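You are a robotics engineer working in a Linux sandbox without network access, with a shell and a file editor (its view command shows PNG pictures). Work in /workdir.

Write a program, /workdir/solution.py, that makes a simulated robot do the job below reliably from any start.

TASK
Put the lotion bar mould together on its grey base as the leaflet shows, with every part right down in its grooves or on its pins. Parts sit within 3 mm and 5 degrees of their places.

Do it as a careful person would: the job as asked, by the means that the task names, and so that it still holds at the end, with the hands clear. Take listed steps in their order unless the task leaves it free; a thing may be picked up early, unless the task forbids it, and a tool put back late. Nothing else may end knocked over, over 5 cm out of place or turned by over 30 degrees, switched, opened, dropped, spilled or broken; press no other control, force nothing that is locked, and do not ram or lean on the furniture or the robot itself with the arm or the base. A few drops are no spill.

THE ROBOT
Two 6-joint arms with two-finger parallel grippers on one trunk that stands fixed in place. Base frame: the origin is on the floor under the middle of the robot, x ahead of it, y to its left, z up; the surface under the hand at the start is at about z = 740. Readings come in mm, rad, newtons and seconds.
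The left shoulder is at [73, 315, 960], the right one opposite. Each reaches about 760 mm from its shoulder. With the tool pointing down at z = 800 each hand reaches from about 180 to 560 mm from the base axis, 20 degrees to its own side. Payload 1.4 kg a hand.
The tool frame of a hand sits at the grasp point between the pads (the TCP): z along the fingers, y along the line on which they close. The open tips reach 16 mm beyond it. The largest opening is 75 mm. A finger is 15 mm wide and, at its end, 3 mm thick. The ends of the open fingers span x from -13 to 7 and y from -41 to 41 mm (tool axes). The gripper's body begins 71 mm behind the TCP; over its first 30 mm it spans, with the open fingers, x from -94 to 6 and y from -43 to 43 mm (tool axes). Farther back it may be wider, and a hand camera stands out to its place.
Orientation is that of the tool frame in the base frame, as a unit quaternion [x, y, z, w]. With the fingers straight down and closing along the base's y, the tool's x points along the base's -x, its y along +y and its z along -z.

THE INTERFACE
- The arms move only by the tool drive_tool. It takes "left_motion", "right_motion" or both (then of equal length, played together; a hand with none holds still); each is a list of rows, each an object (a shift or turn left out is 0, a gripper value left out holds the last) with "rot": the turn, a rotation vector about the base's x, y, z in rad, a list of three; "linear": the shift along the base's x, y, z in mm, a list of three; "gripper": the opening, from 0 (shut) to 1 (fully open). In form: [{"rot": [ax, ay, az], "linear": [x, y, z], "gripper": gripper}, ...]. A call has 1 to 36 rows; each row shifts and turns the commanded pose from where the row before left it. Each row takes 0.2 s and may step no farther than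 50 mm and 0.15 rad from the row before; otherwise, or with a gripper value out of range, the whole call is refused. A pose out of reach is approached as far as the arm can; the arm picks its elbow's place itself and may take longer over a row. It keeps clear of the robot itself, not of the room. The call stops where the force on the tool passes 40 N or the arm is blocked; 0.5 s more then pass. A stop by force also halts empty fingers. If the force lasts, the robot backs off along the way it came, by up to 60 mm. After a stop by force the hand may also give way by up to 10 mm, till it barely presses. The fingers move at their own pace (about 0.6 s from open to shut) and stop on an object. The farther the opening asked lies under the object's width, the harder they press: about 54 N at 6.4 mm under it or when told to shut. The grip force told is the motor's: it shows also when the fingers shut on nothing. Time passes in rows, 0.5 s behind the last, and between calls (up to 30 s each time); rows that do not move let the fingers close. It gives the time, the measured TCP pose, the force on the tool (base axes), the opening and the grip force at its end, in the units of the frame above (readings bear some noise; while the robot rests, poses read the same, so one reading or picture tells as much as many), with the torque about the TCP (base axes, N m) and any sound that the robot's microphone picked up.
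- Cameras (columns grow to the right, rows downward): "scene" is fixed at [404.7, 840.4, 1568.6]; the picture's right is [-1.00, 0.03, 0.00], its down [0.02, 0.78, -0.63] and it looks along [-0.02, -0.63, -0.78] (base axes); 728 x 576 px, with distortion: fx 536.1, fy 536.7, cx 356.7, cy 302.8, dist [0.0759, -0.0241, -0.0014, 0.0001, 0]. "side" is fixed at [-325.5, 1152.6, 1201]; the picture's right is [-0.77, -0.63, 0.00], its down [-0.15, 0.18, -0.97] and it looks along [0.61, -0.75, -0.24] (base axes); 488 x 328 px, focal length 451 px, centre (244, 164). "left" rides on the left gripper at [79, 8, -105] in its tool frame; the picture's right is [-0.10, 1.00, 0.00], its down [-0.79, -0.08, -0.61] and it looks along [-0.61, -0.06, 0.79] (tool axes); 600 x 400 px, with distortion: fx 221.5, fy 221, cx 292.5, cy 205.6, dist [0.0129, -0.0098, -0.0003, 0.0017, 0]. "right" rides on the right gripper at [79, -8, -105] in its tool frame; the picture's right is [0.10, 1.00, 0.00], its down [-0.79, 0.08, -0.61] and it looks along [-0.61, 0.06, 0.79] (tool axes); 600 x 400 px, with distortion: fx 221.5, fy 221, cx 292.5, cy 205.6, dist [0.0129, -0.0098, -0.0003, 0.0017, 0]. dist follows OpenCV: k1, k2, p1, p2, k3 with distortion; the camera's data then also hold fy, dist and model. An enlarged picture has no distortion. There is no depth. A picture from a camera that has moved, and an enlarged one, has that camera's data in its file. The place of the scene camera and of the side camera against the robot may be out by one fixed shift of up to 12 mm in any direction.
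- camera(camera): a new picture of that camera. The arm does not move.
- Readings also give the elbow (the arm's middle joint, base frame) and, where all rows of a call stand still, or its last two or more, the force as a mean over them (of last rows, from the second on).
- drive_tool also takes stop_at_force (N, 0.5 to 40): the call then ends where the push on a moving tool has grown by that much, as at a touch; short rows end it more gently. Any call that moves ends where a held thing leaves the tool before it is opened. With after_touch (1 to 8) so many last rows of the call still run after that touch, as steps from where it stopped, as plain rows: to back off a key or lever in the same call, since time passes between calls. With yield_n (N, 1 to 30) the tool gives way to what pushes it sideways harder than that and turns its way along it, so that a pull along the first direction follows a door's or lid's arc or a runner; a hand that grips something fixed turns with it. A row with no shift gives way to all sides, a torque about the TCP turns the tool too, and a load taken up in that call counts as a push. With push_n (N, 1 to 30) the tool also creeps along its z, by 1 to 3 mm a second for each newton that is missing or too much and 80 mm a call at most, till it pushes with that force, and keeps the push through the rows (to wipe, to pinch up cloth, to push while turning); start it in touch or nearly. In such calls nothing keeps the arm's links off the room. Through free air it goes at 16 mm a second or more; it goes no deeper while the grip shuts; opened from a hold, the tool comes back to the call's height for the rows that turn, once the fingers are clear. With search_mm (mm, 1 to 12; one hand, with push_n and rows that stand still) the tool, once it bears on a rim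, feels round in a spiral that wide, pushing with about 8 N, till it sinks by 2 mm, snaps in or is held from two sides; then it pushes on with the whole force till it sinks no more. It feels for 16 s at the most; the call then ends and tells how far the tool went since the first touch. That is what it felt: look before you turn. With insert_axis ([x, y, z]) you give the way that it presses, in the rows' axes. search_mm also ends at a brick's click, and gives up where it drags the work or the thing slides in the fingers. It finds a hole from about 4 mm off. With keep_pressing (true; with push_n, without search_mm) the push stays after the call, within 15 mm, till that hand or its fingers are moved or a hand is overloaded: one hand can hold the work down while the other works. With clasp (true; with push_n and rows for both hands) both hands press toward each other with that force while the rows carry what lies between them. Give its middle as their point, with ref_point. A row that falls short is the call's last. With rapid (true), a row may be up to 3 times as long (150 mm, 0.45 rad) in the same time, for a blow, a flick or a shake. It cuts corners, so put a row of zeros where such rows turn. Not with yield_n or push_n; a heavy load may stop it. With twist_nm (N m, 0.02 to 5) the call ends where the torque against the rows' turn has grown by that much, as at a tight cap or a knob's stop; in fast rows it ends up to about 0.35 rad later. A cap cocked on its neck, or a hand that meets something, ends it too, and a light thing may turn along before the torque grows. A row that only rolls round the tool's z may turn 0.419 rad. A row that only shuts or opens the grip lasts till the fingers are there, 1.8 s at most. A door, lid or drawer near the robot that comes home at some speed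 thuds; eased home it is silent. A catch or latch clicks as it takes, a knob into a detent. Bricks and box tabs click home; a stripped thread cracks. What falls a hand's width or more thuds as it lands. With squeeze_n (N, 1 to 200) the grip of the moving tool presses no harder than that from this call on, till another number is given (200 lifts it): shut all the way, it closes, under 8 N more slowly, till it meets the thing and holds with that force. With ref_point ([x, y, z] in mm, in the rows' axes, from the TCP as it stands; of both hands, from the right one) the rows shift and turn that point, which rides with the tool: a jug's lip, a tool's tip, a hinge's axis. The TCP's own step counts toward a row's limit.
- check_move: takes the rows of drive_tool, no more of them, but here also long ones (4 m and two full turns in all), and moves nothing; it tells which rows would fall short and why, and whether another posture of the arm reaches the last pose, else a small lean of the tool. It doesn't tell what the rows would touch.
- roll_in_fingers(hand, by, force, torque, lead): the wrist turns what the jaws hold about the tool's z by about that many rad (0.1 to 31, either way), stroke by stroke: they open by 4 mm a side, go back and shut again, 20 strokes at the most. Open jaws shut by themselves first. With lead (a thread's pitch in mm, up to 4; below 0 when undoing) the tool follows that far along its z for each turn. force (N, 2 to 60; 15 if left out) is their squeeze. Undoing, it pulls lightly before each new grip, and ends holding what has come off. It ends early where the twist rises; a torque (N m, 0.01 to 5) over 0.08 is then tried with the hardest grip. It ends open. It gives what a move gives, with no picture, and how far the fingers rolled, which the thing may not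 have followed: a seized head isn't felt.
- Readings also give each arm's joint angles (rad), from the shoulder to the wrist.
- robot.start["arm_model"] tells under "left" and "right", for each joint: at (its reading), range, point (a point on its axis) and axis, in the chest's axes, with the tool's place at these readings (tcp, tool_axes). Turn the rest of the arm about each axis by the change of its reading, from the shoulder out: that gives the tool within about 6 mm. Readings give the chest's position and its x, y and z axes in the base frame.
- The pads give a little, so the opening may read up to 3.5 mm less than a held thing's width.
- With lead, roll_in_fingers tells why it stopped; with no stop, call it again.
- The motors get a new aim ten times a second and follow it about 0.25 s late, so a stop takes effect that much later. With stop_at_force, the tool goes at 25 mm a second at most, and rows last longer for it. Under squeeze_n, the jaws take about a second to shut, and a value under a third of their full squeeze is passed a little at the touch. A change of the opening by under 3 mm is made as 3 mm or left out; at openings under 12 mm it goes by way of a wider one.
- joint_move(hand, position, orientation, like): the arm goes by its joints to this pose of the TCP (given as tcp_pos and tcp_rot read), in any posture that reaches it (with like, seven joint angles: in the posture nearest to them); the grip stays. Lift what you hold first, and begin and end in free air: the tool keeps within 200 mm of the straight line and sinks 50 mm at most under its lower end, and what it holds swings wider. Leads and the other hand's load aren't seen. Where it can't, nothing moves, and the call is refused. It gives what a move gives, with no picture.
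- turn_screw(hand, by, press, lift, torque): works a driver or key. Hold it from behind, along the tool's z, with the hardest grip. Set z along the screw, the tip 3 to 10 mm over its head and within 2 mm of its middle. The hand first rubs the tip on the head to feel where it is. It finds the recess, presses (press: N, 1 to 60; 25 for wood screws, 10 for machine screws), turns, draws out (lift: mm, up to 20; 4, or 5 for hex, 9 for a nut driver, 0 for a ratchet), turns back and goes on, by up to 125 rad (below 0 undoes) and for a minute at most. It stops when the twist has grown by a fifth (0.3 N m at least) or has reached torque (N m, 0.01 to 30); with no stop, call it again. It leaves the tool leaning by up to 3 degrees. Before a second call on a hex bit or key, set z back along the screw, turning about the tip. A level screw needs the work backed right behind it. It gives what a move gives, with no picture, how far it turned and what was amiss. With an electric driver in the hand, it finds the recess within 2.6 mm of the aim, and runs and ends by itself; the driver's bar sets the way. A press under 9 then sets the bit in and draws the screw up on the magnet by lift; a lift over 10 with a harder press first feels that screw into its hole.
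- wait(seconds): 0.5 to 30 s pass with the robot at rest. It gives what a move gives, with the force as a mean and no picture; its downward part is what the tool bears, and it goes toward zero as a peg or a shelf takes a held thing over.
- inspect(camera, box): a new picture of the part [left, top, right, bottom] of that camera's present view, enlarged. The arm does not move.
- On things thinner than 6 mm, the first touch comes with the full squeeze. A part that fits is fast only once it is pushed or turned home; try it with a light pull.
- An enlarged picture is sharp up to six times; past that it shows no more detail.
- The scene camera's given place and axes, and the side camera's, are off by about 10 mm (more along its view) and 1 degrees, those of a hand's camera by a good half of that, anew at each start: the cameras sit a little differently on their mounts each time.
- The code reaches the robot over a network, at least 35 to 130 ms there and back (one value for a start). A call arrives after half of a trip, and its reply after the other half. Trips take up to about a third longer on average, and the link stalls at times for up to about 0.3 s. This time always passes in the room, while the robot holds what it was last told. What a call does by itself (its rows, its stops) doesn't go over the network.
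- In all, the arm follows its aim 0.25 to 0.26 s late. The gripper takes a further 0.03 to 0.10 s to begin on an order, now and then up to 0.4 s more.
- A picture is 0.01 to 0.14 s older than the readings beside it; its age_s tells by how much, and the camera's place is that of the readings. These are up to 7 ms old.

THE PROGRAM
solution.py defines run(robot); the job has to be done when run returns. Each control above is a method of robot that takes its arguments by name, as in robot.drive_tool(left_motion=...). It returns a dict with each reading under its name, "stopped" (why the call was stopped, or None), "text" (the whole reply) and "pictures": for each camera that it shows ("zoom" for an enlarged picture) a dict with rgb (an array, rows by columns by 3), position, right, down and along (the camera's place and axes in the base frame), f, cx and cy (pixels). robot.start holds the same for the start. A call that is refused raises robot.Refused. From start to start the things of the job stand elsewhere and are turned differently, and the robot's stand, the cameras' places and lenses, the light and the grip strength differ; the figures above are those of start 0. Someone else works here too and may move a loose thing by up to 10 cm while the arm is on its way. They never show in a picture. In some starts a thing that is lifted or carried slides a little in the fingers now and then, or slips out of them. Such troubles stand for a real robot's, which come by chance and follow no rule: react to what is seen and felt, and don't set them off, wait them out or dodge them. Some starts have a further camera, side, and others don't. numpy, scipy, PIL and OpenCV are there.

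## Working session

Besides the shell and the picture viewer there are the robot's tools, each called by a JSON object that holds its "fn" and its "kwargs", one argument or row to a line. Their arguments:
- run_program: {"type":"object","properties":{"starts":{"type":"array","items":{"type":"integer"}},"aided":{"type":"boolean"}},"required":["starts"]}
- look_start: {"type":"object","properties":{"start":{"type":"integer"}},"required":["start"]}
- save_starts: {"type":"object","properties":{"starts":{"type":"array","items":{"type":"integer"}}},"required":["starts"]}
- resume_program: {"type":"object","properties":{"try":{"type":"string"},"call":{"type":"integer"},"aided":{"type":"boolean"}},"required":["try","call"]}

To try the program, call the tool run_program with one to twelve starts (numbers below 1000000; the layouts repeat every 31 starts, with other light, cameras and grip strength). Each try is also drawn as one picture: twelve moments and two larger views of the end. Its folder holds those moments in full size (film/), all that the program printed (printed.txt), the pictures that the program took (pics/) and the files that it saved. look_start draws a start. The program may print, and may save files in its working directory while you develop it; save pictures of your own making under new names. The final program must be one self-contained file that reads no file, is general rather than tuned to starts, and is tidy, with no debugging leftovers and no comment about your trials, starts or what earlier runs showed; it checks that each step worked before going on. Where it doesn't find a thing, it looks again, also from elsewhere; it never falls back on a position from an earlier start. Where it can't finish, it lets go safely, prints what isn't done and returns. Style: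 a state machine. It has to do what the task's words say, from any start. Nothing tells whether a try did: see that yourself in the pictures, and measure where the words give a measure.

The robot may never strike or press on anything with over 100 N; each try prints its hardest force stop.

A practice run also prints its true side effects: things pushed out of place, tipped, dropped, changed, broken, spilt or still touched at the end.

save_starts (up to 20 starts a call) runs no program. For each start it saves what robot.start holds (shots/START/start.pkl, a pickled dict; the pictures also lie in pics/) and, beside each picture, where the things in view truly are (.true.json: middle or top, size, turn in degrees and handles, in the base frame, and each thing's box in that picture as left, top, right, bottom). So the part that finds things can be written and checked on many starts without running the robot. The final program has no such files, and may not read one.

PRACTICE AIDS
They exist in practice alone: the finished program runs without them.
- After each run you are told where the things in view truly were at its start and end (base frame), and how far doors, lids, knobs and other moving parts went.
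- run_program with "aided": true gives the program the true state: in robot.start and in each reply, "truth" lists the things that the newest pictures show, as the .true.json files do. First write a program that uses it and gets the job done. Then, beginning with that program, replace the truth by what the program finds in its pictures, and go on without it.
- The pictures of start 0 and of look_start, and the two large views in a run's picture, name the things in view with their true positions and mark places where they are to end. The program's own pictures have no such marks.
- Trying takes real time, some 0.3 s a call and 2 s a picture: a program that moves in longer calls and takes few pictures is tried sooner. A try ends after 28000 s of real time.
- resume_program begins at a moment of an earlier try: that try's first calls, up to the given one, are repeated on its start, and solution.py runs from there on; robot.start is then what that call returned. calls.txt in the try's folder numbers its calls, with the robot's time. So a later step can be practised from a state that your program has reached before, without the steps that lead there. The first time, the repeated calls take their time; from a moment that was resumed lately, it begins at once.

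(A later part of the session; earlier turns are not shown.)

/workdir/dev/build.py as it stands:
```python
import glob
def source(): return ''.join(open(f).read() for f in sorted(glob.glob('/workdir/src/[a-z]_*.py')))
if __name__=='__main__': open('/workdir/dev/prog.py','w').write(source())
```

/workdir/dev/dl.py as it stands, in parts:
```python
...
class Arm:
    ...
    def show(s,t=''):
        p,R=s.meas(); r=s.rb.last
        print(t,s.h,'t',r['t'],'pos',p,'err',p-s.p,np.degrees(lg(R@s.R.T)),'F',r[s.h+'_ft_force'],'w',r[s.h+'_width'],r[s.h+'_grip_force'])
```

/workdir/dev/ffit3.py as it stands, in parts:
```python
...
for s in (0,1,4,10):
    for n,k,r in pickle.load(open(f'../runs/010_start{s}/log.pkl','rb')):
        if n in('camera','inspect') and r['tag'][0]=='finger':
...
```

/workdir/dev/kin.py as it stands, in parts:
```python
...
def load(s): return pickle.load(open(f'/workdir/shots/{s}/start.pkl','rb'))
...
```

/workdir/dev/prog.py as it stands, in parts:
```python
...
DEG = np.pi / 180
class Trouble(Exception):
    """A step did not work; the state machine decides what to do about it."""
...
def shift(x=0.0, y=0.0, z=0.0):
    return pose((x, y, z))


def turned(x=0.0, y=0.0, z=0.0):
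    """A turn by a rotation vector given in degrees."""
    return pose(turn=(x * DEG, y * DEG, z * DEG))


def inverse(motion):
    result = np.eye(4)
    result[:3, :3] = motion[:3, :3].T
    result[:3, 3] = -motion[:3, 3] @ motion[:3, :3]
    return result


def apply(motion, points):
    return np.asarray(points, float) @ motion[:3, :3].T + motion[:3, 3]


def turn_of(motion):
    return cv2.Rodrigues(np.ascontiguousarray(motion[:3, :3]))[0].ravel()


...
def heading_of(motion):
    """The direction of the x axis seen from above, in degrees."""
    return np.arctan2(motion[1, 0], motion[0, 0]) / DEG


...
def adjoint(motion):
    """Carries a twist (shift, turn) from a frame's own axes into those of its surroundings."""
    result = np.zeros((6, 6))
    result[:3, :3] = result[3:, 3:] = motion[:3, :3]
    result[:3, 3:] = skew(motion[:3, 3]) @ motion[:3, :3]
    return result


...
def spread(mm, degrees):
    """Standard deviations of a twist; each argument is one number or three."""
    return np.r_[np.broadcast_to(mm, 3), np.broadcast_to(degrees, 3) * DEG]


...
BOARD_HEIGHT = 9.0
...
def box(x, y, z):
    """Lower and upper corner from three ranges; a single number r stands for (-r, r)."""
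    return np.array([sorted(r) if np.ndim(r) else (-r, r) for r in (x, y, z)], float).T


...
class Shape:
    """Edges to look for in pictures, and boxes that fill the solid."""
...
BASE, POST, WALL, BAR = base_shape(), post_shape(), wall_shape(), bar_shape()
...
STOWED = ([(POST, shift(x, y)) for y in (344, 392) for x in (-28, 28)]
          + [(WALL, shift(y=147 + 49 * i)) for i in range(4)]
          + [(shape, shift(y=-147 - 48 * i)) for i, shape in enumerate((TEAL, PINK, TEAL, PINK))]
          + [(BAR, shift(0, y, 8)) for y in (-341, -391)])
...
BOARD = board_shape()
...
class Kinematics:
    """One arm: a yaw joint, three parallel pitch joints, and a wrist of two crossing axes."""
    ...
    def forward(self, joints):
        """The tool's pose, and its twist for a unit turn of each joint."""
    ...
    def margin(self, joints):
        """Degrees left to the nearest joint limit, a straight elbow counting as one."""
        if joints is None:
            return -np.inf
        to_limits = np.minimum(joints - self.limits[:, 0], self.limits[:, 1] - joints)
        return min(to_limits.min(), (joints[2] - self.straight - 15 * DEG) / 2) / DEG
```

View /workdir/pics/m0.png

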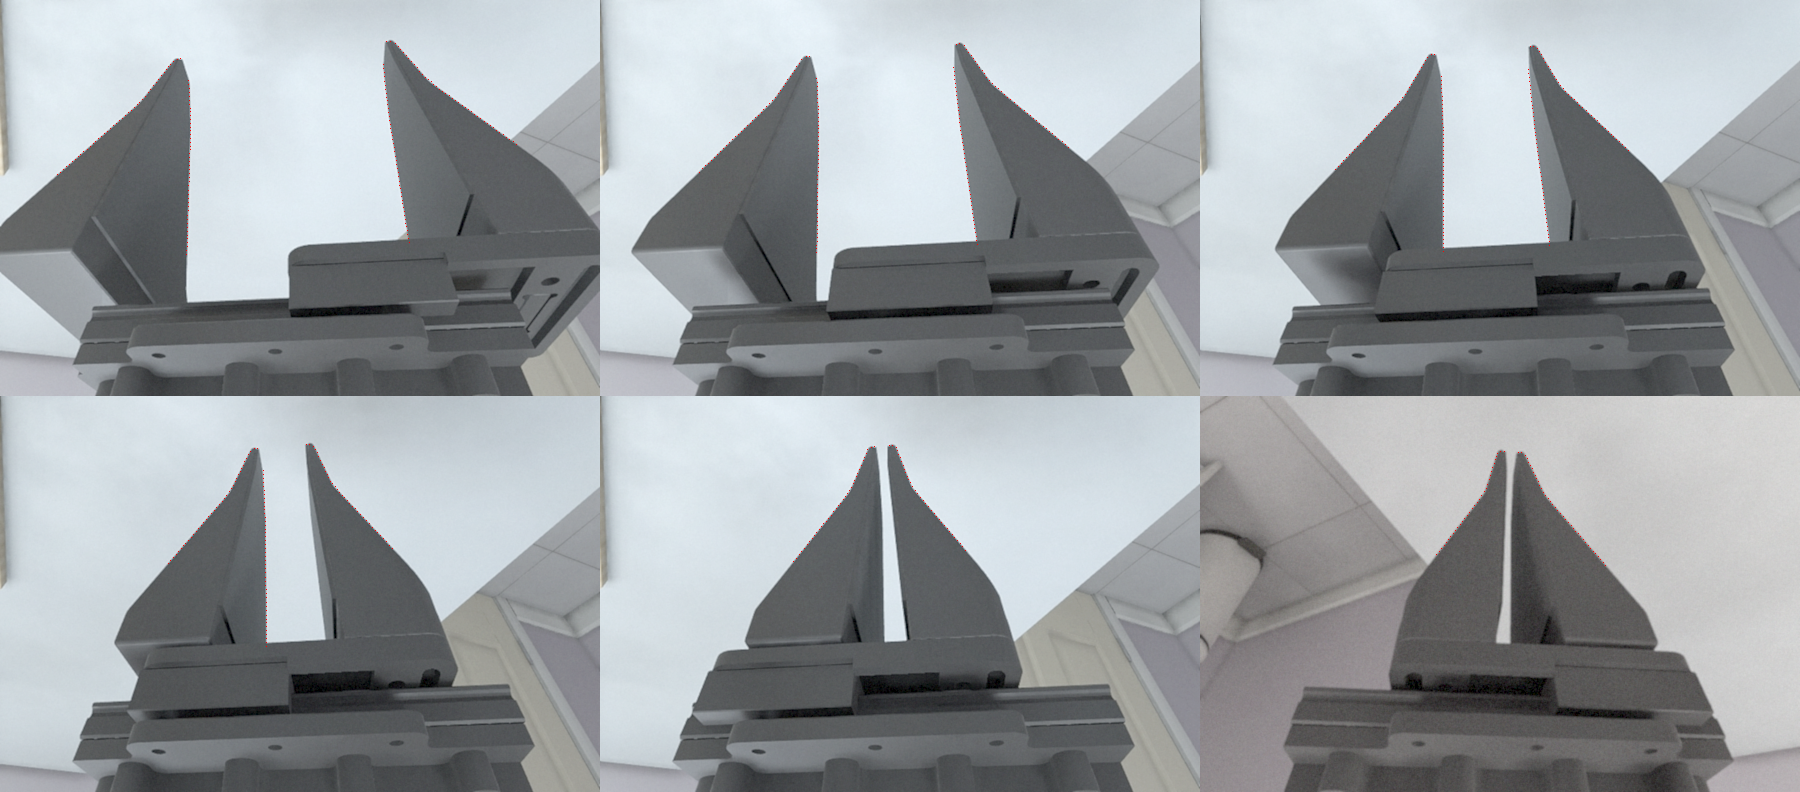

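```bash
cd /workdir/src; cat > c_vision.py <<'E'


# ------------------------------------------------------------------ the gripper, in the tool's axes

FULL_OPENING, FINGERTIP, FINGER_FRONT = 75.0, 16.0, 6.1
# Sections through a finger: z, x of its slanted back, inner and outer face beyond half the opening.
FINGER = np.array([(15.5, -2.6, -0.4, 2.9), (8, -12.2, 0, 4.2), (0, -20.6, 0.4, 5.5), (-10.7, -29.6, 0.9, 7.3),
                   (-32, -47.6, 2, 16.1), (-50, -63, 2.9, 23.5), (-60, -94, 3, 25)])


def finger_sections(width, side):
    return np.array([[(x, side * (width / 2 + y), z) for x in (back, FINGER_FRONT) for y in (inner, outer)]
                     for z, back, inner, outer in FINGER])


def finger_outline(width):
    """The edges at which a hand's own camera sees its open fingers against the background."""
    edges = []
    for side in (-1, 1):
        sections = finger_sections(width, side)[:5]
        edges += [(a[k], b[k]) for a, b in zip(sections, sections[1:]) for k in (0, 3)]
        edges.append([(FINGER_FRONT, side * (width / 2 + y), FINGERTIP) for y in (0, 2.4)])
    return Shape("fingers", edges, [])


def gripper_pieces(width):
    """Convex pieces, as corner points, that together cover the gripper."""
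    half = max(52.0, width / 2 + 27)
    pieces = [np.array(list(itertools.product((-94, 8), (-half, half), (-54, -100))), float)]
    for side in (-1, 1):
        sections = finger_sections(width, side)
        pieces += [np.r_[a, b] for a, b in zip(sections, sections[1:])]
    return pieces


# ------------------------------------------------------------------ pictures

def to_pixels(points, focal, centre):
    return points[:, :2] / np.maximum(points[:, 2:], 1.0) * focal + centre


class View:
    """An undistorted picture of a hand camera; points are given in the camera's axes."""

    def __init__(self, picture):
        self.image = cv2.GaussianBlur(np.asarray(picture["rgb"], np.float32), (0, 0), 0.8)
        self.focal = picture["f"]
        self.centre = np.array([picture["cx"], picture["cy"]]) - 0.5
        self.size = np.array(self.image.shape[1::-1])
        self.covered = np.zeros(self.image.shape[:2], np.uint8)

    def project(self, points):
        return to_pixels(points, self.focal, self.centre)

    def cover(self, pieces):
        for piece in pieces:
            corners = np.clip(np.round(self.project(piece)), -3e4, 3e4).astype(np.int32)
            cv2.fillConvexPoly(self.covered, cv2.convexHull(corners), 1)
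        reach = 2 * int(1.5 + self.focal / 150) + 1
        self.covered = cv2.dilate(self.covered, np.ones((reach, reach), np.uint8))

    def shows(self, points):
        pixels = self.project(points)
        inside = (points[:, 2] > 15) & (pixels > 4).all(1) & (pixels < self.size - 5).all(1)
        columns, rows = pixels[inside].round().astype(int).T
        inside[inside] = self.covered[rows, columns] == 0
        return inside

    def colours(self, pixels):
        pixels = pixels.astype(np.float32)
        return cv2.remap(self.image, pixels[..., 0], pixels[..., 1], cv2.INTER_LINEAR,
                         borderMode=cv2.BORDER_REPLICATE)

    def contrast_across(self, pixels, normals, radius):
        """The colour gradient along each normal, at whole pixels from -radius to radius."""
        line = pixels[:, None] + np.arange(-radius - 1, radius + 2)[None, :, None] * normals[:, None]
        aside = 1.5 * normals[:, None, ::-1] * (1, -1)
        colours = sum(self.colours(line + k * aside) for k in (-1, 0, 1))
        return np.linalg.norm(colours[:, 2:] - colours[:, :-2], axis=2) / 6


def nearest_peaks(contrast):
    """Offset from the middle and height of the peak in each row that is both near and clear."""
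    radius = contrast.shape[1] // 2
    offsets = np.arange(1 - radius, radius)
    left, middle, right = contrast[:, :-2], contrast[:, 1:-1], contrast[:, 2:]
    merit = ((middle > left) & (middle >= right)) * np.minimum(middle, 10) * np.exp(-1.5 * (offsets / radius) ** 2)
    best = np.arange(len(contrast)), merit.argmax(1)
    a, b, c = left[best], middle[best], right[best]
    fraction = np.clip(0.5 * (a - c) / np.minimum(a - 2 * b + c, -1e-6), -0.5, 0.5)
    return offsets[best[1]] + fraction, np.where(merit[best] > 0, b, 0)


def crosses(origin, ends, boxes):
    """Whether the line from the origin to each end runs through one of the boxes."""
    rays = ends - origin
    scale = 1 / np.where(abs(rays) < 1e-9, 1e-9, rays)[:, None]
    first, second = (boxes[:, 0] + 0.06 - origin) * scale, (boxes[:, 1] - 0.06 - origin) * scale
    enter, leave = np.minimum(first, second).max(2), np.maximum(first, second).min(2)
    return ((leave > np.maximum(enter, 0)) & (enter < 1)).any(1)


class Samples:
    """Points on those edges of some shapes that a view should show."""

    SPACING = 6.0

    def __init__(self, view, shapes, places):
        self.view = view
        owner = np.concatenate([np.full(len(shape.edges), k) for k, shape in enumerate(shapes)])
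        edges = np.concatenate([shape.edges for shape in shapes])
        ends = np.concatenate([apply(place, shape.edges) for shape, place in zip(shapes, places)])
        length = np.linalg.norm(view.project(ends[:, 0]) - view.project(ends[:, 1]), axis=1)
        counts = np.where(length > 2.5, np.clip(np.round(length / self.SPACING), 1, 150), 0).astype(int)
        edge = np.repeat(np.arange(len(edges)), counts)
        share = ((np.arange(len(edge)) - (np.cumsum(counts) - counts)[edge] + 0.5) / counts[edge])[:, None]
        points = ends[edge, 0] * (1 - share) + ends[edge, 1] * share
        keep = np.flatnonzero(view.shows(points))
        for shape, place in zip(shapes, places):
            to_shape = inverse(place)
            eye, local = to_shape[:3, 3], apply(to_shape, points[keep])
            behind = crosses(eye, local, np.array([[shape.low, shape.high]]))
            behind[behind] = crosses(eye, local[behind], shape.boxes)
            keep = keep[~behind]
        edge, share = edge[keep], share[keep]
        self.owner = owner[edge]
        self.points = edges[edge, 0] * (1 - share) + edges[edge, 1] * share
        self.tangents = edges[edge, 1] - edges[edge, 0]
        self.place(places)
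        self.weights = np.where(self._crowded(), 0.1, 1.0)

    def place(self, places):
        """Project the points anew; rows say how far each moves for a twist in the camera's axes."""
        places = np.array(places)[self.owner]
        points = np.einsum("nij,nj->ni", places[:, :3, :3], self.points) + places[:, :3, 3]
        tangents = np.einsum("nij,nj->ni", places[:, :3, :3], self.tangents)
        self.pixels = self.view.project(points)
        along = self.view.project(points + 1e-4 * tangents) - self.pixels
        self.normals = along[:, ::-1] * (-1, 1) / (np.linalg.norm(along, axis=1)[:, None] + 1e-15)
        depth = np.maximum(points[:, 2:], 1.0)
        pull = np.c_[self.normals, -(self.normals * points[:, :2] / depth).sum(1)] * self.view.focal / depth
        self.rows = np.c_[pull, np.cross(points, pull)]

    def _crowded(self):
        """Points whose edge runs so close beside another that the picture merges the two."""
        a, b = cKDTree(self.pixels).query_pairs(5.0, output_type="ndarray").T
        apart = abs(((self.pixels[a] - self.pixels[b]) * self.normals[a]).sum(1))
        close = (abs((self.normals[a] * self.normals[b]).sum(1)) > 0.9) & (apart > 0.5) & (apart < 3.5)
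        return np.isin(np.arange(len(self.pixels)), np.r_[a[close], b[close]])

    def contrast(self, radius, chosen=slice(None)):
        pixels = self.pixels[chosen]
        if not len(pixels):
            return np.zeros((0, 2 * radius + 1), np.float32)
        return self.view.contrast_across(pixels, self.normals[chosen], radius)


def best_offset(contrast, rows, rng):
    """The draw z from a unit normal prior for which the shifts rows @ z land best on contrast."""
    radius = contrast.shape[1] // 2
    edginess = contrast / (contrast + 5)
    edginess -= edginess.mean(1, keepdims=True)
    starts = np.arange(len(rows)) * contrast.shape[1]
    mean, root = np.zeros(6), np.eye(6)
    for blur in (radius / 10, radius / 14, radius / 20, radius / 40, 0, 0):
        table = cv2.GaussianBlur(edginess, (0, 1), max(0.7, blur)).ravel()
        draws = mean + rng.standard_normal((300 + 40 * radius, 6)) @ root.T
        draws[0] = mean
        cells = np.clip((draws @ rows.T).astype(np.float32) + radius + 0.5, 0, 2 * radius).astype(np.int32)
        merit = table[cells + starts].sum(1) * min(1.0, 150 / len(rows)) - 0.25 * (draws ** 2).sum(1)
        elite = draws[np.argsort(-merit)[:24]]
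        mean, root = elite[:3].mean(0), np.linalg.cholesky(np.cov(elite.T) + 1e-6 * np.eye(6))
    return mean
E
cat > d_filter.py <<'E'


# ------------------------------------------------------------------ what is known, and how well

class Belief:
    """The covariance of the errors of all frames; each frame owns some of its columns."""

    def __init__(self):
        self.frames = []
        self.covariance = np.zeros((0, 0))

    def enrol(self, frame, deviations):
        start = len(self.covariance)
        self.frames.append(frame)
        self.covariance = np.pad(self.covariance, (0, len(deviations)))
        columns = np.arange(start, len(self.covariance))
        self.loosen(columns, deviations)
        return columns

    def loosen(self, columns, deviations):
        self.covariance[columns, columns] += np.square(deviations)

    def reset(self, columns, deviations):
        self.covariance[columns, :] = self.covariance[:, columns] = 0
        self.loosen(columns, deviations)

    def correct(self, step):
        for frame in self.frames:
            frame.correct(step[frame.columns])

    def after(self, information, covariance=None):
        covariance = self.covariance if covariance is None else covariance
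        result = np.linalg.solve(np.eye(len(covariance)) + covariance @ information, covariance)
        return (result + result.T) / 2

    def observe(self, columns, errors, deviations):
        """Take in a direct measurement of some of the errors."""
        weights, pull = np.zeros((2, len(self.covariance)))
        weights[columns] = 1 / np.square(deviations)
        pull[columns] = weights[columns] * errors
        self.covariance = self.after(np.diag(weights))
        self.correct(self.covariance @ pull)

    def save(self):
        return self.covariance.copy(), [frame.local.copy() for frame in self.frames]

    def restore(self, saved):
        self.covariance = saved[0].copy()
        for frame, local in zip(self.frames, saved[1]):
            frame.local = local.copy()


class Frame:
    """An uncertain pose relative to a parent frame."""

    def __init__(self, belief, parent, local, deviations):
        self.belief, self.parent, self.local = belief, parent, local
        self.columns = belief.enrol(self, deviations)

    def pose(self):
        return self.local if self.parent is None else self.parent.pose() @ self.local

    def jacobian(self):
        """The frame's twist in the world for a unit of each error."""
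        result = np.zeros((6, len(self.belief.covariance))) if self.parent is None else self.parent.jacobian()
        result[:, self.columns] += adjoint(self.pose())
        return result

    def correct(self, step):
        self.local = self.local @ pose(step[:3], step[3:])

    def loosen(self, mm, degrees):
        self.belief.loosen(self.columns, spread(mm, degrees))

    def deviations(self):
        return np.sqrt(np.maximum(self.belief.covariance[self.columns, self.columns], 0))

    def put(self, parent, local, mm, degrees):
        self.parent, self.local = parent, local
        self.belief.reset(self.columns, spread(mm, degrees))

    def rebase(self, parent, relabel=np.eye(4)):
        """Hang the frame on another parent, and turn its axes, without losing what is known."""
        place = self.pose() @ relabel
        change = np.eye(len(self.belief.covariance))
        change[self.columns] = adjoint(inverse(place)) @ (self.jacobian() - parent.jacobian())
        self.belief.covariance = change @ self.belief.covariance @ change.T
        self.parent, self.local = parent, inverse(parent.pose()) @ place


class Body(Frame):
    """A thing with a shape. After a look, shown counts its edge points in view,
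    and match is the share of them that the pictures bear out."""

    def __init__(self, belief, shape, parent, local, deviations):
        super().__init__(belief, parent, local, deviations)
        self.shape = shape
        self.shown, self.match = 0, 0.0
        self.lost = False

    def confirmed(self):
        return self.shown >= 15 and self.match >= Fit.GOOD_MATCH

    def refuted(self):
        return self.shown >= 15 and self.match < Fit.GOOD_MATCH


class Fit:
    """Brings the belief into line with pictures that one camera took from one place."""

    GOOD_MATCH = 0.4
    PIXEL_NOISE = 0.6
    MODEL_NOISE = np.diag(spread(0.06, 0.04) ** 2)

    def __init__(self, belief, camera, views, bodies):
        self.belief, self.camera, self.views, self.bodies = belief, camera, views, bodies
        self.rng = np.random.default_rng(0)
        self.moved = np.zeros(len(belief.covariance))
        self.left_open = belief.covariance
        self._sample()

    def run(self, anchors):
        """Align the anchors as one piece, then each other body, then polish all together."""
        others = [body for body in self.bodies if body not in anchors]
        for group in [anchors] + [[body] for body in others]:
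            self._search(group)
        self._sample()
        for radius in (5, 4):
            self._polish(radius, self.bodies)
        self._grade()
        trusted = [body for body in self.bodies if body.match >= 0.8 * self.GOOD_MATCH]
        for radius in (3, 3):
            information = self._polish(radius, trusted)
        self._grade()
        self.belief.covariance = self.belief.after(information)

    def _places(self):
        to_camera = inverse(self.camera.pose())
        return [to_camera @ body.pose() for body in self.bodies]

    def _sample(self):
        shapes, places = [body.shape for body in self.bodies], self._places()
        self.samples = [Samples(view, shapes, places) for view in self.views]

    def _relative(self, body):
        """The body's twist against the camera, in the camera's axes, for a unit of each error."""
        return adjoint(inverse(self.camera.pose())) @ (body.jacobian() - self.camera.jacobian())

    def _move(self, step):
        self.belief.correct(step)
        self.moved += step
        places = self._places()
        for samples in self.samples:
            samples.place(places)

    def _search(self, group):
        owners, narrowing = [self.bodies.index(body) for body in group], 1.0
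        while True:
            chosen = [np.flatnonzero(np.isin(samples.owner, owners)) for samples in self.samples]
            count = sum(map(len, chosen))
            if count < 12:
                return
            chosen = [indices[::1 + count // 350] for indices in chosen]
            rows = np.concatenate([samples.rows[k] for samples, k in zip(self.samples, chosen)])
            relative = self._relative(group[0])
            root = np.linalg.cholesky(relative @ self.left_open @ relative.T + np.diag(spread(0.02, 0.01) ** 2))
            doubt = np.percentile(np.linalg.norm(rows @ root, axis=1), 80) * narrowing
            if doubt > 1:
                radius = int(min(60, 3 * doubt + 3))
                contrast = np.concatenate([s.contrast(radius, k) for s, k in zip(self.samples, chosen)])
                offset = narrowing * best_offset(contrast, narrowing * rows @ root, self.rng)
                self._move(self.left_open @ relative.T @ np.linalg.solve(root.T, offset))
            if doubt < 7:
                break
            narrowing *= 0.4
            self._sample()
        self.left_open = self.belief.after(relative.T @ rows.T @ rows @ relative / 25, self.left_open)

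    def _match(self, radius):
        found = [nearest_peaks(samples.contrast(radius)) for samples in self.samples]
        owner, rows, weights = (np.concatenate([getattr(samples, name) for samples in self.samples])
                                for name in ("owner", "rows", "weights"))
        return owner, rows, weights, *map(np.concatenate, zip(*found))

    def _polish(self, radius, trusted):
        owner, rows, weights, offsets, heights = self._match(radius)
        weights = weights * np.clip(heights / 6, 0, 1) ** 2 / (1 + (4 * offsets / radius) ** 2) ** 2
        weights /= self.PIXEL_NOISE ** 2
        information, pull = np.zeros_like(self.belief.covariance), np.zeros_like(self.moved)
        for index, (body, place) in enumerate(zip(self.bodies, self._places())):
            own = owner == index
            if body in trusted and own.sum() >= 8:
                local = rows[own] @ adjoint(place)
                weighted = local.T * weights[own]
                weighted = np.linalg.solve(np.eye(6) + weighted @ local @ self.MODEL_NOISE, weighted)
                relative = adjoint(inverse(place)) @ self._relative(body)
                information += relative.T @ (weighted @ local) @ relative
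                pull += relative.T @ (weighted @ offsets[own])
        self._move(self.belief.after(information) @ (pull + information @ self.moved) - self.moved)
        return information

    def _grade(self):
        owner, _, weights, offsets, heights = self._match(3)
        borne_out = (abs(offsets) < 1) & (heights > 2.5)
        for index, body in enumerate(self.bodies):
            own = weights * (owner == index)
            body.shown, body.match = own.sum(), (own @ borne_out) / max(own.sum(), 1e-9)
E
cat > e_arm.py <<'E'


# ------------------------------------------------------------------ an arm

def camera_pose(picture):
    return pose(picture["position"], turn_of(np.c_[picture["right"], picture["down"], picture["along"]]))


class Arm(Frame):
    """One arm. Its pose is the tool's true one: the reading, corrected by the errors of the joints.

    Of the twelve errors (local), six last and six change with every move. The joints stick,
    so each is aimed past its goal by its dead band, and by what it has lately fallen short.
    """

    LASTING, PASSING = np.full(6, 1.3 * DEG), np.array([0.13, 0.12, 0.12, 0.12, 0.12, 0.1]) * DEG
    DEAD_BAND = np.array([0.2, 0.35, 0.25, 0.25, 0.25, 0.2]) * DEG

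    def __init__(self, belief, robot, name):
        super().__init__(belief, None, np.zeros(12), np.r_[self.LASTING, self.PASSING])
        start = robot.start
        self.robot, self.name = robot, name
        self.side = 1 if name == "left" else -1
        chest = pose(start["chest position"], turn_of(np.array(start["chest axes"]).T))
        self.kinematics = Kinematics(start["arm_model"][name], chest)
        self.joints, self.reading = self.kinematics.home, self.kinematics.tool
        self.aimed, self.shortfall = self.reading, np.zeros(6)
        self.width = self.opening = start[name + "_width"]
        picture = start["pictures"][name]
        self.mount = inverse(self.reading) @ camera_pose(picture)
        self.lens = picture["f"], np.array([picture["cx"], picture["cy"]])
        self.frame_size = np.array(picture["rgb"].shape[1::-1])
        self.camera = Frame(belief, self, self.mount, spread(6, 0.35))
        self.held = None

    def true_joints(self):
        return self.joints + self.local[:6] + self.local[6:]

    def pose(self):
        return self.kinematics.forward(self.true_joints())[0] @ inverse(
            self.kinematics.forward(self.joints)[0]) @ self.reading

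    def jacobian(self):
        result = np.zeros((6, len(self.belief.covariance)))
        result[:, self.columns] = np.tile(self.kinematics.forward(self.true_joints())[1], 2)
        return result

    def correct(self, step):
        self.local = self.local + step

    def picture(self, region=None):
        region = [0, 0, *self.frame_size] if region is None else region
        picture = self.robot.inspect(camera=self.name, box=[float(v) for v in region])["pictures"]["zoom"]
        self.reading = camera_pose(picture) @ inverse(self.mount)
        return View(picture)

    def region_around(self, points):
        """The part of the camera's frame that shows these points of the world."""
        pixels = to_pixels(apply(inverse(self.camera.pose()), points), *self.lens)
        low, high = np.clip([pixels.min(0) - 15, pixels.max(0) + 15], 0, self.frame_size)
        half = self.frame_size / 2 * np.clip(((high - low) / self.frame_size).max(), 0.3, 0.6)
        middle = np.clip((low + high) / 2, half, self.frame_size - half)
        return np.r_[middle - half, middle + half]

    def solve(self, tool):
        joints = self.kinematics.solve(tool)
        if self.kinematics.margin(joints) < -4:
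            raise Trouble(f"the {self.name} hand cannot reach there")
        return joints

    def rows_along(self, path, opening=None):
        """Rows that take the true joint angles through those of the path, one row for each."""
        here = self.kinematics.solve(self.pose())
        here = self.true_joints() if here is None else here
        low, high = self.kinematics.limits.T + np.array([[0.01], [-0.01]])
        low[2] = self.kinematics.straight + 0.15
        rows, before, lead = [], here, np.zeros(6)
        for joints in path:
            if abs(joints - before).max() > 1e-9:
                lead = self.DEAD_BAND * np.clip((joints - before) / (0.06 * DEG), -1, 1)
            self.goal = self.joints + joints - here
            aim = self.kinematics.forward(np.clip(self.goal + self.shortfall + lead, low, high))[0]
            step, turn = aim[:3, 3] - self.aimed[:3, 3], turn_of(aim @ inverse(self.aimed))
            pieces = int(max(np.linalg.norm(step) / 49, np.linalg.norm(turn) / 0.148)) + 1
            rows += [{"linear": list(step / pieces), "rot": list(turn / pieces)}] * pieces
            self.aimed, before = aim, joints
        if opening is not None:
            self.opening = opening
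            rows[0] = {**rows[0], "gripper": opening / FULL_OPENING}
        return rows

    def grip(self, opening, **options):
        """Move the fingers alone."""
        self.opening = opening
        reply = self.robot.drive_tool(**{self.name + "_motion": [{"gripper": opening / FULL_OPENING}]}, **options)
        self.note(reply)

    def note(self, reply):
        """Take in the readings after a move."""
        joints = np.array(reply[self.name + "_joint angles"])[Kinematics.JOINTS]
        travel = abs(joints - self.joints).max()
        self.joints, self.width = joints, reply[self.name + "_width"]
        *vector, scalar = reply[self.name + "_tcp_rot"]
        sine = np.linalg.norm(vector)
        self.reading = pose(reply[self.name + "_tcp_pos"], np.array(vector) / sine * 2 * np.arctan2(sine, scalar))
        self.belief.loosen(self.columns[:6], np.full(6, 0.15 * DEG * travel))
        self.local[:6] += 0.3 * self.local[6:]
        self.local[6:] = 0
        self.belief.reset(self.columns[6:], self.PASSING)
        return travel


def drive(rows_by_arm, free=True):
    """Play rows on one arm or both. Only a move through free air tells what the joints fall short by."""
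    robot = next(iter(rows_by_arm)).robot
    length = max(map(len, rows_by_arm.values()))
    for first in range(0, length, 36):
        reply = robot.drive_tool(**{arm.name + "_motion": (rows + [{"linear": [0, 0, 0]}] * length)[:length][first:first + 36]
                                    for arm, rows in rows_by_arm.items()})
        if reply["stopped"]:
            break
    for arm in rows_by_arm:
        travel = arm.note(reply)
        if reply["stopped"]:
            arm.aimed = arm.reading
        elif free:
            arm.shortfall += (1.0 if travel > 3 * DEG else 0.6) * (arm.goal - arm.joints)
    if reply["stopped"]:
        raise Trouble(f"the move was stopped: {reply['stopped']}")
E
cd ../dev; python3 build.py; cat > t_mount.py <<'E'
import os; os.environ['OMP_NUM_THREADS']='1'; os.environ['OPENBLAS_NUM_THREADS']='1'
from prog import *
import pickle,time
np.set_printoptions(precision=2,suppress=True,linewidth=200)
class R: pass
def und(p):
    p=dict(p); K=np.array([[p['f'],0,p['cx']-.5],[0,p['fy'],p['cy']-.5],[0,0,1]]); K2=K.copy(); K2[1,1]=p['f']
    p['rgb']=cv2.undistort(np.ascontiguousarray(p['rgb']),K,np.array(p['dist'],float),None,K2); return p
out=[]
for s in range(31):
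    r=R(); r.start=pickle.load(open(f'/workdir/shots/{s}/start.pkl','rb'))
    for h in('left','right'):
        b=Belief(); a=Arm(b,r,h); f=Body(b,finger_outline(a.width),a,np.eye(4),spread(.05,.03)); t=time.time()
        Fit(b,a.camera,[View(und(r.start['pictures'][h]))],[f]).run([f])
        out.append(f.match)
        if s in(0,1,4,10,15) or f.match<.85: print(s,h,round(f.match,2),int(f.shown),a.camera.local[:3,3]-a.mount[:3,3],turn_of(a.camera.local@inverse(a.mount))/DEG,a.camera.deviations()*[1,1,1,57,57,57],round(time.time()-t,2))
print(np.sort(out))
E
python3 t_mount.py
```

```text
0 left 1.0 64 [2.14 8.86 1.82] [ 0.08  0.18 -0.2 ] [0.73 0.53 0.32 0.24 0.27 0.15] 0.04
0 right 0.97 62 [-2.24  0.66 -0.31] [ 0.21  0.37 -0.12] [0.79 0.55 0.3  0.25 0.29 0.16] 0.03
1 left 0.98 62 [-6.41 -0.63  0.66] [-0.14  0.3  -0.01] [0.77 0.5  0.29 0.23 0.29 0.14] 0.03
1 right 0.98 64 [-8.34  2.49  1.51] [0.16 0.19 0.04] [0.78 0.49 0.27 0.23 0.3  0.15] 0.04
4 left 1.0 65 [-8.06  0.83  2.59] [ 0.08  0.03 -0.06] [0.75 0.46 0.27 0.22 0.29 0.14] 0.03
4 right 0.95 61 [-3.36  0.58 -3.96] [-0.35  0.3   0.2 ] [0.82 0.56 0.31 0.25 0.3  0.16] 0.03
10 left 0.98 55 [ 0.14  4.66 -9.58] [ 0.22  0.18 -0.18] [0.84 0.61 0.36 0.26 0.29 0.16] 0.03
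10 right 0.98 64 [-7.86 -7.02  1.65] [-0.16  0.4   0.2 ] [0.76 0.49 0.3  0.23 0.29 0.15] 0.03
15 left 1.0 69 [-6.42 -6.57  8.84] [-0.12  0.39 -0.08] [0.71 0.44 0.25 0.22 0.27 0.15] 0.03
15 right 0.98 58 [ 8.86 -2.86 -5.84] [-0.13  0.23  0.18] [0.8  0.62 0.36 0.26 0.27 0.17] 0.03
[0.95 0.95 0.95 0.95 0.97 0.97 0.97 0.97 0.97 0.97 0.98 0.98 0.98 0.98 0.98 0.98 0.98 0.98 0.98 0.98 0.98 0.98 0.98 0.98 0.98 0.98 0.98 0.98 0.98 0.98 0.98 0.98 0.98 0.98 0.99 0.99 0.99 1.   1.
 1.   1.   1.   1.   1.   1.   1.   1.   1.   1.   1.   1.   1.   1.   1.   1.   1.   1.   1.   1.   1.   1.   1.  ]
```

```bash
cd /workdir/src; head -8 ../runs/010_start0/calls.txt | cut -c1-150; cat ../runs/010_start0/pics/002_zoom.json | cut -c1-600; cat > f_scene.py <<'E'


# ------------------------------------------------------------------ searching a picture for a shape

def edge_field(view, explained):
    """Blurred, doubled edge directions (cos, sin), without the edges that known things explain."""
    image = view.image.astype(np.uint8)
    across, down = (cv2.Sobel(view.image, cv2.CV_32F, *order) / 8 for order in ((1, 0), (0, 1)))
    cosine, sine = (across ** 2 - down ** 2).sum(2), 2 * (across * down).sum(2)
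    power = np.hypot(cosine, sine)
    edges = cv2.Canny(image, 10, 20, L2gradient=True) * (view.covered == 0)
    for pixel, normal in explained:
        along = 4 * normal[::-1] * (1, -1)
        cv2.line(edges, (pixel - along).round().astype(int), (pixel + along).round().astype(int), 0, 3)
    field = np.dstack([cosine, sine]) * ((edges > 0) / (power + 12))[..., None]
    field = cv2.GaussianBlur(field, (0, 0), 2.5) * 6
    return (field / np.maximum(1, np.linalg.norm(field, axis=2))[..., None]).astype(np.float32)


def merit_of_places(view, field, shape, attitude, origins, to_camera):
    """How well the field shows the shape, in one attitude, at each of many origins."""
    lengths = np.linalg.norm(shape.edges[:, 1] - shape.edges[:, 0], axis=1)
    marks = (np.arange(110) + 0.5) * lengths.sum() / 110
    edge = np.searchsorted(np.cumsum(lengths), marks)
    tangents = (shape.edges[edge, 1] - shape.edges[edge, 0]) / lengths[edge, None]
    points = shape.edges[edge, 1] - tangents * (np.cumsum(lengths)[edge] - marks)[:, None]
    turn = (to_camera @ attitude)[:3, :3]
    origins = apply(to_camera, origins + attitude[:3, 3])
    eyes = -origins @ turn
    on_faces = np.c_[points < shape.low + 1, points > shape.high - 1].astype(np.float32)
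    facing = np.c_[eyes < shape.low, eyes > shape.high].astype(np.float32) @ on_faces.T > 0
    (x, y, z), (tx, ty, tz) = (origins.T[:, :, None].astype(np.float32) + (turn @ points.T)[:, None].astype(np.float32),
                               (turn @ tangents.T).astype(np.float32))
    x, y = x / np.maximum(z, 1), y / np.maximum(z, 1)
    columns, rows = (v * np.float32(view.focal) + np.float32(c) for v, c in zip((x, y), view.centre))
    found = cv2.remap(field, columns, rows, cv2.INTER_NEAREST)
    u, v = tx - x * tz, ty - y * tz
    agreement = (found[..., 0] * (v * v - u * u) - found[..., 1] * 2 * u * v) / (u * u + v * v + 0.05)
    return (agreement * facing).sum(1) / np.sqrt(facing.sum(1) + 1)


def likely_places(view, field, shape, attitudes, spots, to_camera, rest_height, count):
    """The best few distinct poses among all attitudes at all spots (x, y)."""
    found = []
    for attitude in attitudes:
        origins = np.c_[spots, rest_height(attitude, spots)]
        merit = merit_of_places(view, field, shape, attitude, origins, to_camera)
        found += [(merit[k], shift(*origins[k]) @ attitude) for k in np.argsort(-merit)[:12]]
    places = []
    for _, place in sorted(found, key=lambda entry: -entry[0]):
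        if all(abs(apply(place, shape.corners) - apply(other, shape.corners)).max() > 14 for other in places):
            places.append(place)
        if len(places) == count:
            break
    return places


def grid(xs, ys):
    return np.stack(np.meshgrid(xs, ys), -1).reshape(-1, 2).astype(float)


# ------------------------------------------------------------------ the scene

def distance_to(shape, place, points):
    """The least distance from some points to a solid."""
    local = apply(inverse(place), points)
    rough = np.linalg.norm(np.maximum(np.maximum(shape.low - local, local - shape.high), 0), axis=1)
    if rough.min() > 15:
        return rough.min()
    local = local[rough <= 15, None]
    outside = np.maximum(np.maximum(shape.boxes[:, 0] - local, local - shape.boxes[:, 1]), 0)
    return min(15, np.linalg.norm(outside, axis=2).min())


class Scene:
    """The board, the base and the fourteen parts, as the hand cameras have seen them."""

    LEAFLET = Shape("leaflet", [], [box((200 + 0.25 * z, 450), (-230, 200), (z - 20, z + 30)) for z in range(0, 300, 50)])

    def __init__(self, belief):
        self.belief = belief
        self.board = Body(belief, BOARD, None, np.eye(4), np.zeros(6))
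        self.base = Body(belief, BASE, self.board, np.eye(4), spread((1, 1, 0.05), (0.02, 0.02, 0.5)))
        self.parts = [Body(belief, shape, self.board, place, spread((0.7, 0.7, 0.1), (0.3, 0.1, 0.5)))
                      for shape, place in STOWED]
        self.views = []

    def bodies(self):
        return [self.base, self.board] + [part for part in self.parts if not part.lost]

    def on_board(self, place):
        return inverse(self.board.pose()) @ place

    def photograph(self, arm, focus=None):
        self.views = [arm.picture()]
        if focus is not None:
            self.views.append(arm.picture(arm.region_around(focus)))
        for view in self.views:
            view.cover([apply(inverse(arm.camera.local), piece) for piece in gripper_pieces(arm.width)])

    def fit(self, arm):
        """Fit the scene to the latest pictures; tells whether they bear out board and base."""
        bodies = [body for body in self.bodies() if body.parent is arm or not isinstance(body.parent, Arm)]
        anchors = bodies[:2] + [body for body in bodies[2:] if body.parent is not arm
                                and (body.deviations() < spread(1.5, 1.5)).all()]
        self.latest = Fit(self.belief, arm.camera, self.views, bodies)
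        self.latest.run(anchors)
        shown = self.base.shown + self.board.shown
        return shown > 30 and (self.base.shown * self.base.match + self.board.shown * self.board.match) > 0.4 * shown

    def look(self, arm, focus=None):
        """Take pictures, an enlarged one around the focus too, and update all that they show."""
        self.photograph(arm, focus)
        for body in [self.base] + self.parts:
            body.loosen(0.03, 0.02)
        before = self.belief.save()
        for doubt in (0, 0.5, 1.0):
            self.belief.loosen(arm.columns[6:], np.full(6, doubt * DEG))
            if self.fit(arm):
                return
            self.belief.restore(before)
        raise Trouble("the pictures do not match the kit")

    def calibrate(self, arm):
        """Find how the camera sits on the hand from its picture of the open fingers."""
        fingers = Body(self.belief, finger_outline(arm.width), arm, np.eye(4), spread(0.05, 0.03))
        before = self.belief.save()
        Fit(self.belief, arm.camera, [arm.picture(arm.frame_size[[0, 1, 0, 1]] * (0.2, 0.3, 0.8, 0.9))],
            [fingers]).run([fingers])
        if fingers.match < 0.75:
            self.belief.restore(before)
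        return fingers.match >= 0.75

    def find_kit(self, arm, table_height):
        """Find the base, and by it the board, in a picture from above."""
        self.photograph(arm)
        view, before = self.views[0], self.belief.save()
        places = likely_places(view, edge_field(view, []), BASE, [turned(z=a) for a in range(-32, 33, 4)],
                               grid(np.arange(300, 720, 5), np.arange(-350, 350, 5)), inverse(arm.camera.pose()),
                               lambda _, spots: np.full(len(spots), table_height + BOARD_HEIGHT), 4)
        for place in places:
            self.board.put(None, place, (12, 12, 4), (0.1, 0.1, 2.5))
            if self.fit(arm) and self.base.match > 0.55 and self.board.confirmed():
                return True
            self.belief.restore(before)
        return False

    def height_map(self, without):
        """The height above the board of whatever is uppermost, as a function of spots (x, y)."""
        corner, heights = np.array([-500, -750]), np.full((750, 500), -BOARD_HEIGHT, np.float32)
        solids = [apply(self.on_board(body.pose()), list(itertools.product(*solid.T))) for body in self.bodies()
                  if body is not without and not isinstance(body.parent, Arm) for solid in body.shape.boxes]
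        for solid in sorted(solids, key=lambda points: points[:, 2].max()):
            outline = cv2.convexHull(((solid[:, :2] - corner) / 2).round().astype(np.int32))
            cv2.fillConvexPoly(heights, outline, solid[:, 2].max())
        return lambda spots: heights[tuple(np.clip((spots - corner) / 2 + 0.5, 0, (499, 749)).astype(int).T[::-1])]

    def find(self, part, arm, attitudes, around, reach):
        """Search the latest pictures for a lost part that rests within reach of a spot on the board."""
        view, samples, shape = self.views[0], self.latest.samples[0], part.shape
        known = np.array([body.confirmed() for body in self.latest.bodies])[samples.owner]
        field = edge_field(view, zip(samples.pixels[known], samples.normals[known]))
        spots = around + grid(*[np.arange(-reach, reach + 1, 4)] * 2)
        to_camera = inverse(self.on_board(arm.camera.pose()))
        spots = spots[view.shows(apply(to_camera, np.c_[spots, np.full(len(spots), 25)])) & (spots[:, 0] < 200)]
        height_at = self.height_map(part)

        def rest_height(attitude, spots):
            middles = apply(attitude, shape.middle * (1, 1, 1) + np.outer((-0.3, 0, 0.3), shape.high * (1, 0, 0)))
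            return np.median([height_at(spots + middle[:2]) for middle in middles], 0) - apply(attitude, shape.corners)[:, 2].min()

        before, best = self.belief.save(), (0, None)
        part.lost = False
        for place in likely_places(view, field, shape, attitudes, spots, to_camera, rest_height, 8) if len(spots) else []:
            part.put(self.board, place, 2.5, 2.5)
            if self.fit(arm) and part.shown > 20 and part.match > max(best[0], 0.5):
                best = part.match, part.local
            self.belief.restore(before)
        part.lost = best[1] is None
        if not part.lost:
            part.put(self.board, best[1], 2, 2)
        self.fit(arm)
        return not part.lost

    def clearance(self, points, without=()):
        """The least distance from some points to the table, the leaflet and the things on the board."""
        board = self.board.pose()
        gaps = [apply(inverse(board), points)[:, 2].min() + BOARD_HEIGHT, distance_to(self.LEAFLET, board, points)]
        return min(gaps + [distance_to(body.shape, body.pose(), points) for body in self.bodies()
                           if body not in without and not isinstance(body.parent, Arm)])
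E
cd ../dev; python3 build.py; cat > dbg.py <<'E'
import os; os.environ.setdefault('OMP_NUM_THREADS','1'); os.environ.setdefault('OPENBLAS_NUM_THREADS','1')
import numpy as np, cv2, pickle, time
cv2.setNumThreads(1)
from PIL import Image
np.set_printoptions(precision=2,suppress=True,linewidth=220)
def und(p):
    if 'dist' not in p: return p
    p=dict(p); K=np.array([[p['f'],0,p['cx']-.5],[0,p['fy'],p['cy']-.5],[0,0,1]]); K2=K.copy(); K2[1,1]=p['f']
    p['rgb']=cv2.undistort(np.ascontiguousarray(p['rgb']),K,np.array(p['dist'],float),None,K2); return p
def overlay(fit,k=1.5):
    import prog
    out=[]
    for s in fit.samples:
        im=cv2.resize(s.view.image.astype(np.uint8)[:396],None,fx=k,fy=k,interpolation=cv2.INTER_CUBIC)
        o,h=prog.nearest_peaks(s.contrast(3)); ok=(abs(o)<1)&(h>2.5)
        for u,n,g,w in zip((s.pixels+.5)*k-.5,s.normals,ok,s.weights):
            t=n[::-1]*(1,-1)*1.2; cv2.line(im,tuple(((u-t)*8).round().astype(int)),tuple(((u+t)*8).round().astype(int)),(0,0,255) if w<1 else (0,190,0) if g else (255,0,0),1,cv2.LINE_8,3)
        out.append(im)
    return out
def sheet(ims,cols,name='/workdir/pics/m0.png'):
    h=max(i.shape[0] for i in ims); w=max(i.shape[1] for i in ims); W=np.zeros((h*(-(-len(ims)//cols)),w*cols,3),np.uint8)
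    for k,i in enumerate(ims): W[k//cols*h:k//cols*h+i.shape[0],k%cols*w:k%cols*w+i.shape[1]]=i
    Image.fromarray(W).save(name)
def grades(S): return ' '.join('%s%.2f/%d'%(b.shape.name[0]+b.shape.name[-1],b.match,b.shown) for b in S.latest.bodies if b.shown>=10)
E
cat > t_find.py <<'E'
from dbg import *
from prog import *
class R:
    def inspect(s,**k): return {'pictures':{'zoom':s.pic}}
ims=[]
for s in (0,1,4,10):
    L=pickle.load(open(f'../runs/010_start{s}/log.pkl','rb')); r=R(); r.start=L[0][2]; b=Belief(); A={h:Arm(b,r,h) for h in('left','right')}; S=Scene(b)
    for h in A: r.pic=und(r.start['pictures'][h]); S.calibrate(A[h])
    for n,k,rep in L[1:]:
        if n=='drive_tool': last=rep
        if n=='inspect' and rep['tag'][0]=='survey' and k['box']==[0,0,600,400]:
            a=A[rep['tag'][1]]; a.note(last); r.pic=rep['pictures']['zoom']; t=time.time()
            print(s,a.name,S.find_kit(a,740) if a.name=='left' else S.look(a),S.board.local[:3,3],round(time.time()-t,2),grades(S))
            if a.name=='left':
                bad=[p for p in S.parts if p.refuted() and p.shape is WALL]
                for p in bad: p.lost=True
                for p in bad:
                    t=time.time(); print('  find',S.find(p,a,[turned(z=z) for z in range(0,180,4)],np.array([0,300.]),260),p.local[:3,3],heading_of(p.local),p.match,time.time()-t)
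            if s<2: ims+=overlay(S.latest)
sheet(ims,2)
E
python3 t_find.py
```

```text
1 3.6 s drive_tool
2 3.8 s camera
3 3.9 s inspect
4 4.0 s inspect
5 4.2 s inspect
6 4.3 s inspect
7 8.8 s drive_tool
8 10.4 s drive_tool
0 left True [449.25  78.62 747.71] 0.72 be0.99/95 bd0.76/112 wl0.09/21 wl0.82/31 wl0.15/46 wl0.78/50 tr0.90/16 pr0.95/15 tr0.93/10 pr0.80/11 lr0.93/25 lr0.77/53
  find True [-128.53  298.64   -1.63] 88.44542117767696 0.6394052044609666 2.247450351715088
  find True [ 76.18 454.15 -10.85] 90.81224418538564 0.5828571428571429 2.2445054054260254
0 right None [451.52  81.65 748.36] 0.13 be0.94/89 bd0.82/133 wl0.47/19 wl0.83/49 wl0.50/10 wl0.74/40 tr0.85/12 pr0.94/10 lr0.93/14 lr0.95/21
1 left True [506.81 -21.99 753.05] 0.72 be0.97/75 bd0.67/89 wl0.97/17 wl0.95/17 wl0.71/17 wl0.53/10 tr0.92/14 lr0.90/22 lr0.97/41
1 right None [502.02 -28.15 750.39] 0.13 be0.98/66 bd0.76/93 wl0.85/25 wl0.97/25 wl0.97/29 wl0.97/31 lr0.96/25 lr0.93/28
4 left True [506.32  79.68 750.78] 0.57 be0.99/92 bd0.81/102 wl0.85/21 wl0.81/15 wl0.54/17 wl0.80/28 pr0.97/11 pr0.94/11 lr0.80/23 lr0.84/54
4 right None [505.7   77.67 749.79] 0.13 be0.92/80 bd0.82/121 wl0.85/42 wl0.97/30 wl0.95/28 wl0.98/34 tr0.87/10 lr0.91/11
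10 left True [500.74  28.22 748.06] 0.56 be0.98/65 bd0.78/80 wl0.95/40 wl0.87/12 wl0.66/16 tr0.96/11 lr0.95/25 lr0.91/50
10 right None [502.75  29.69 747.62] 0.13 be0.88/77 bd0.75/109 wl0.77/37 wl0.92/32 wl0.94/31 wl0.96/35 lr0.91/11 lr0.95/21cat: ../runs/010_start0/pics/002_zoom.json: No such file or directory
```

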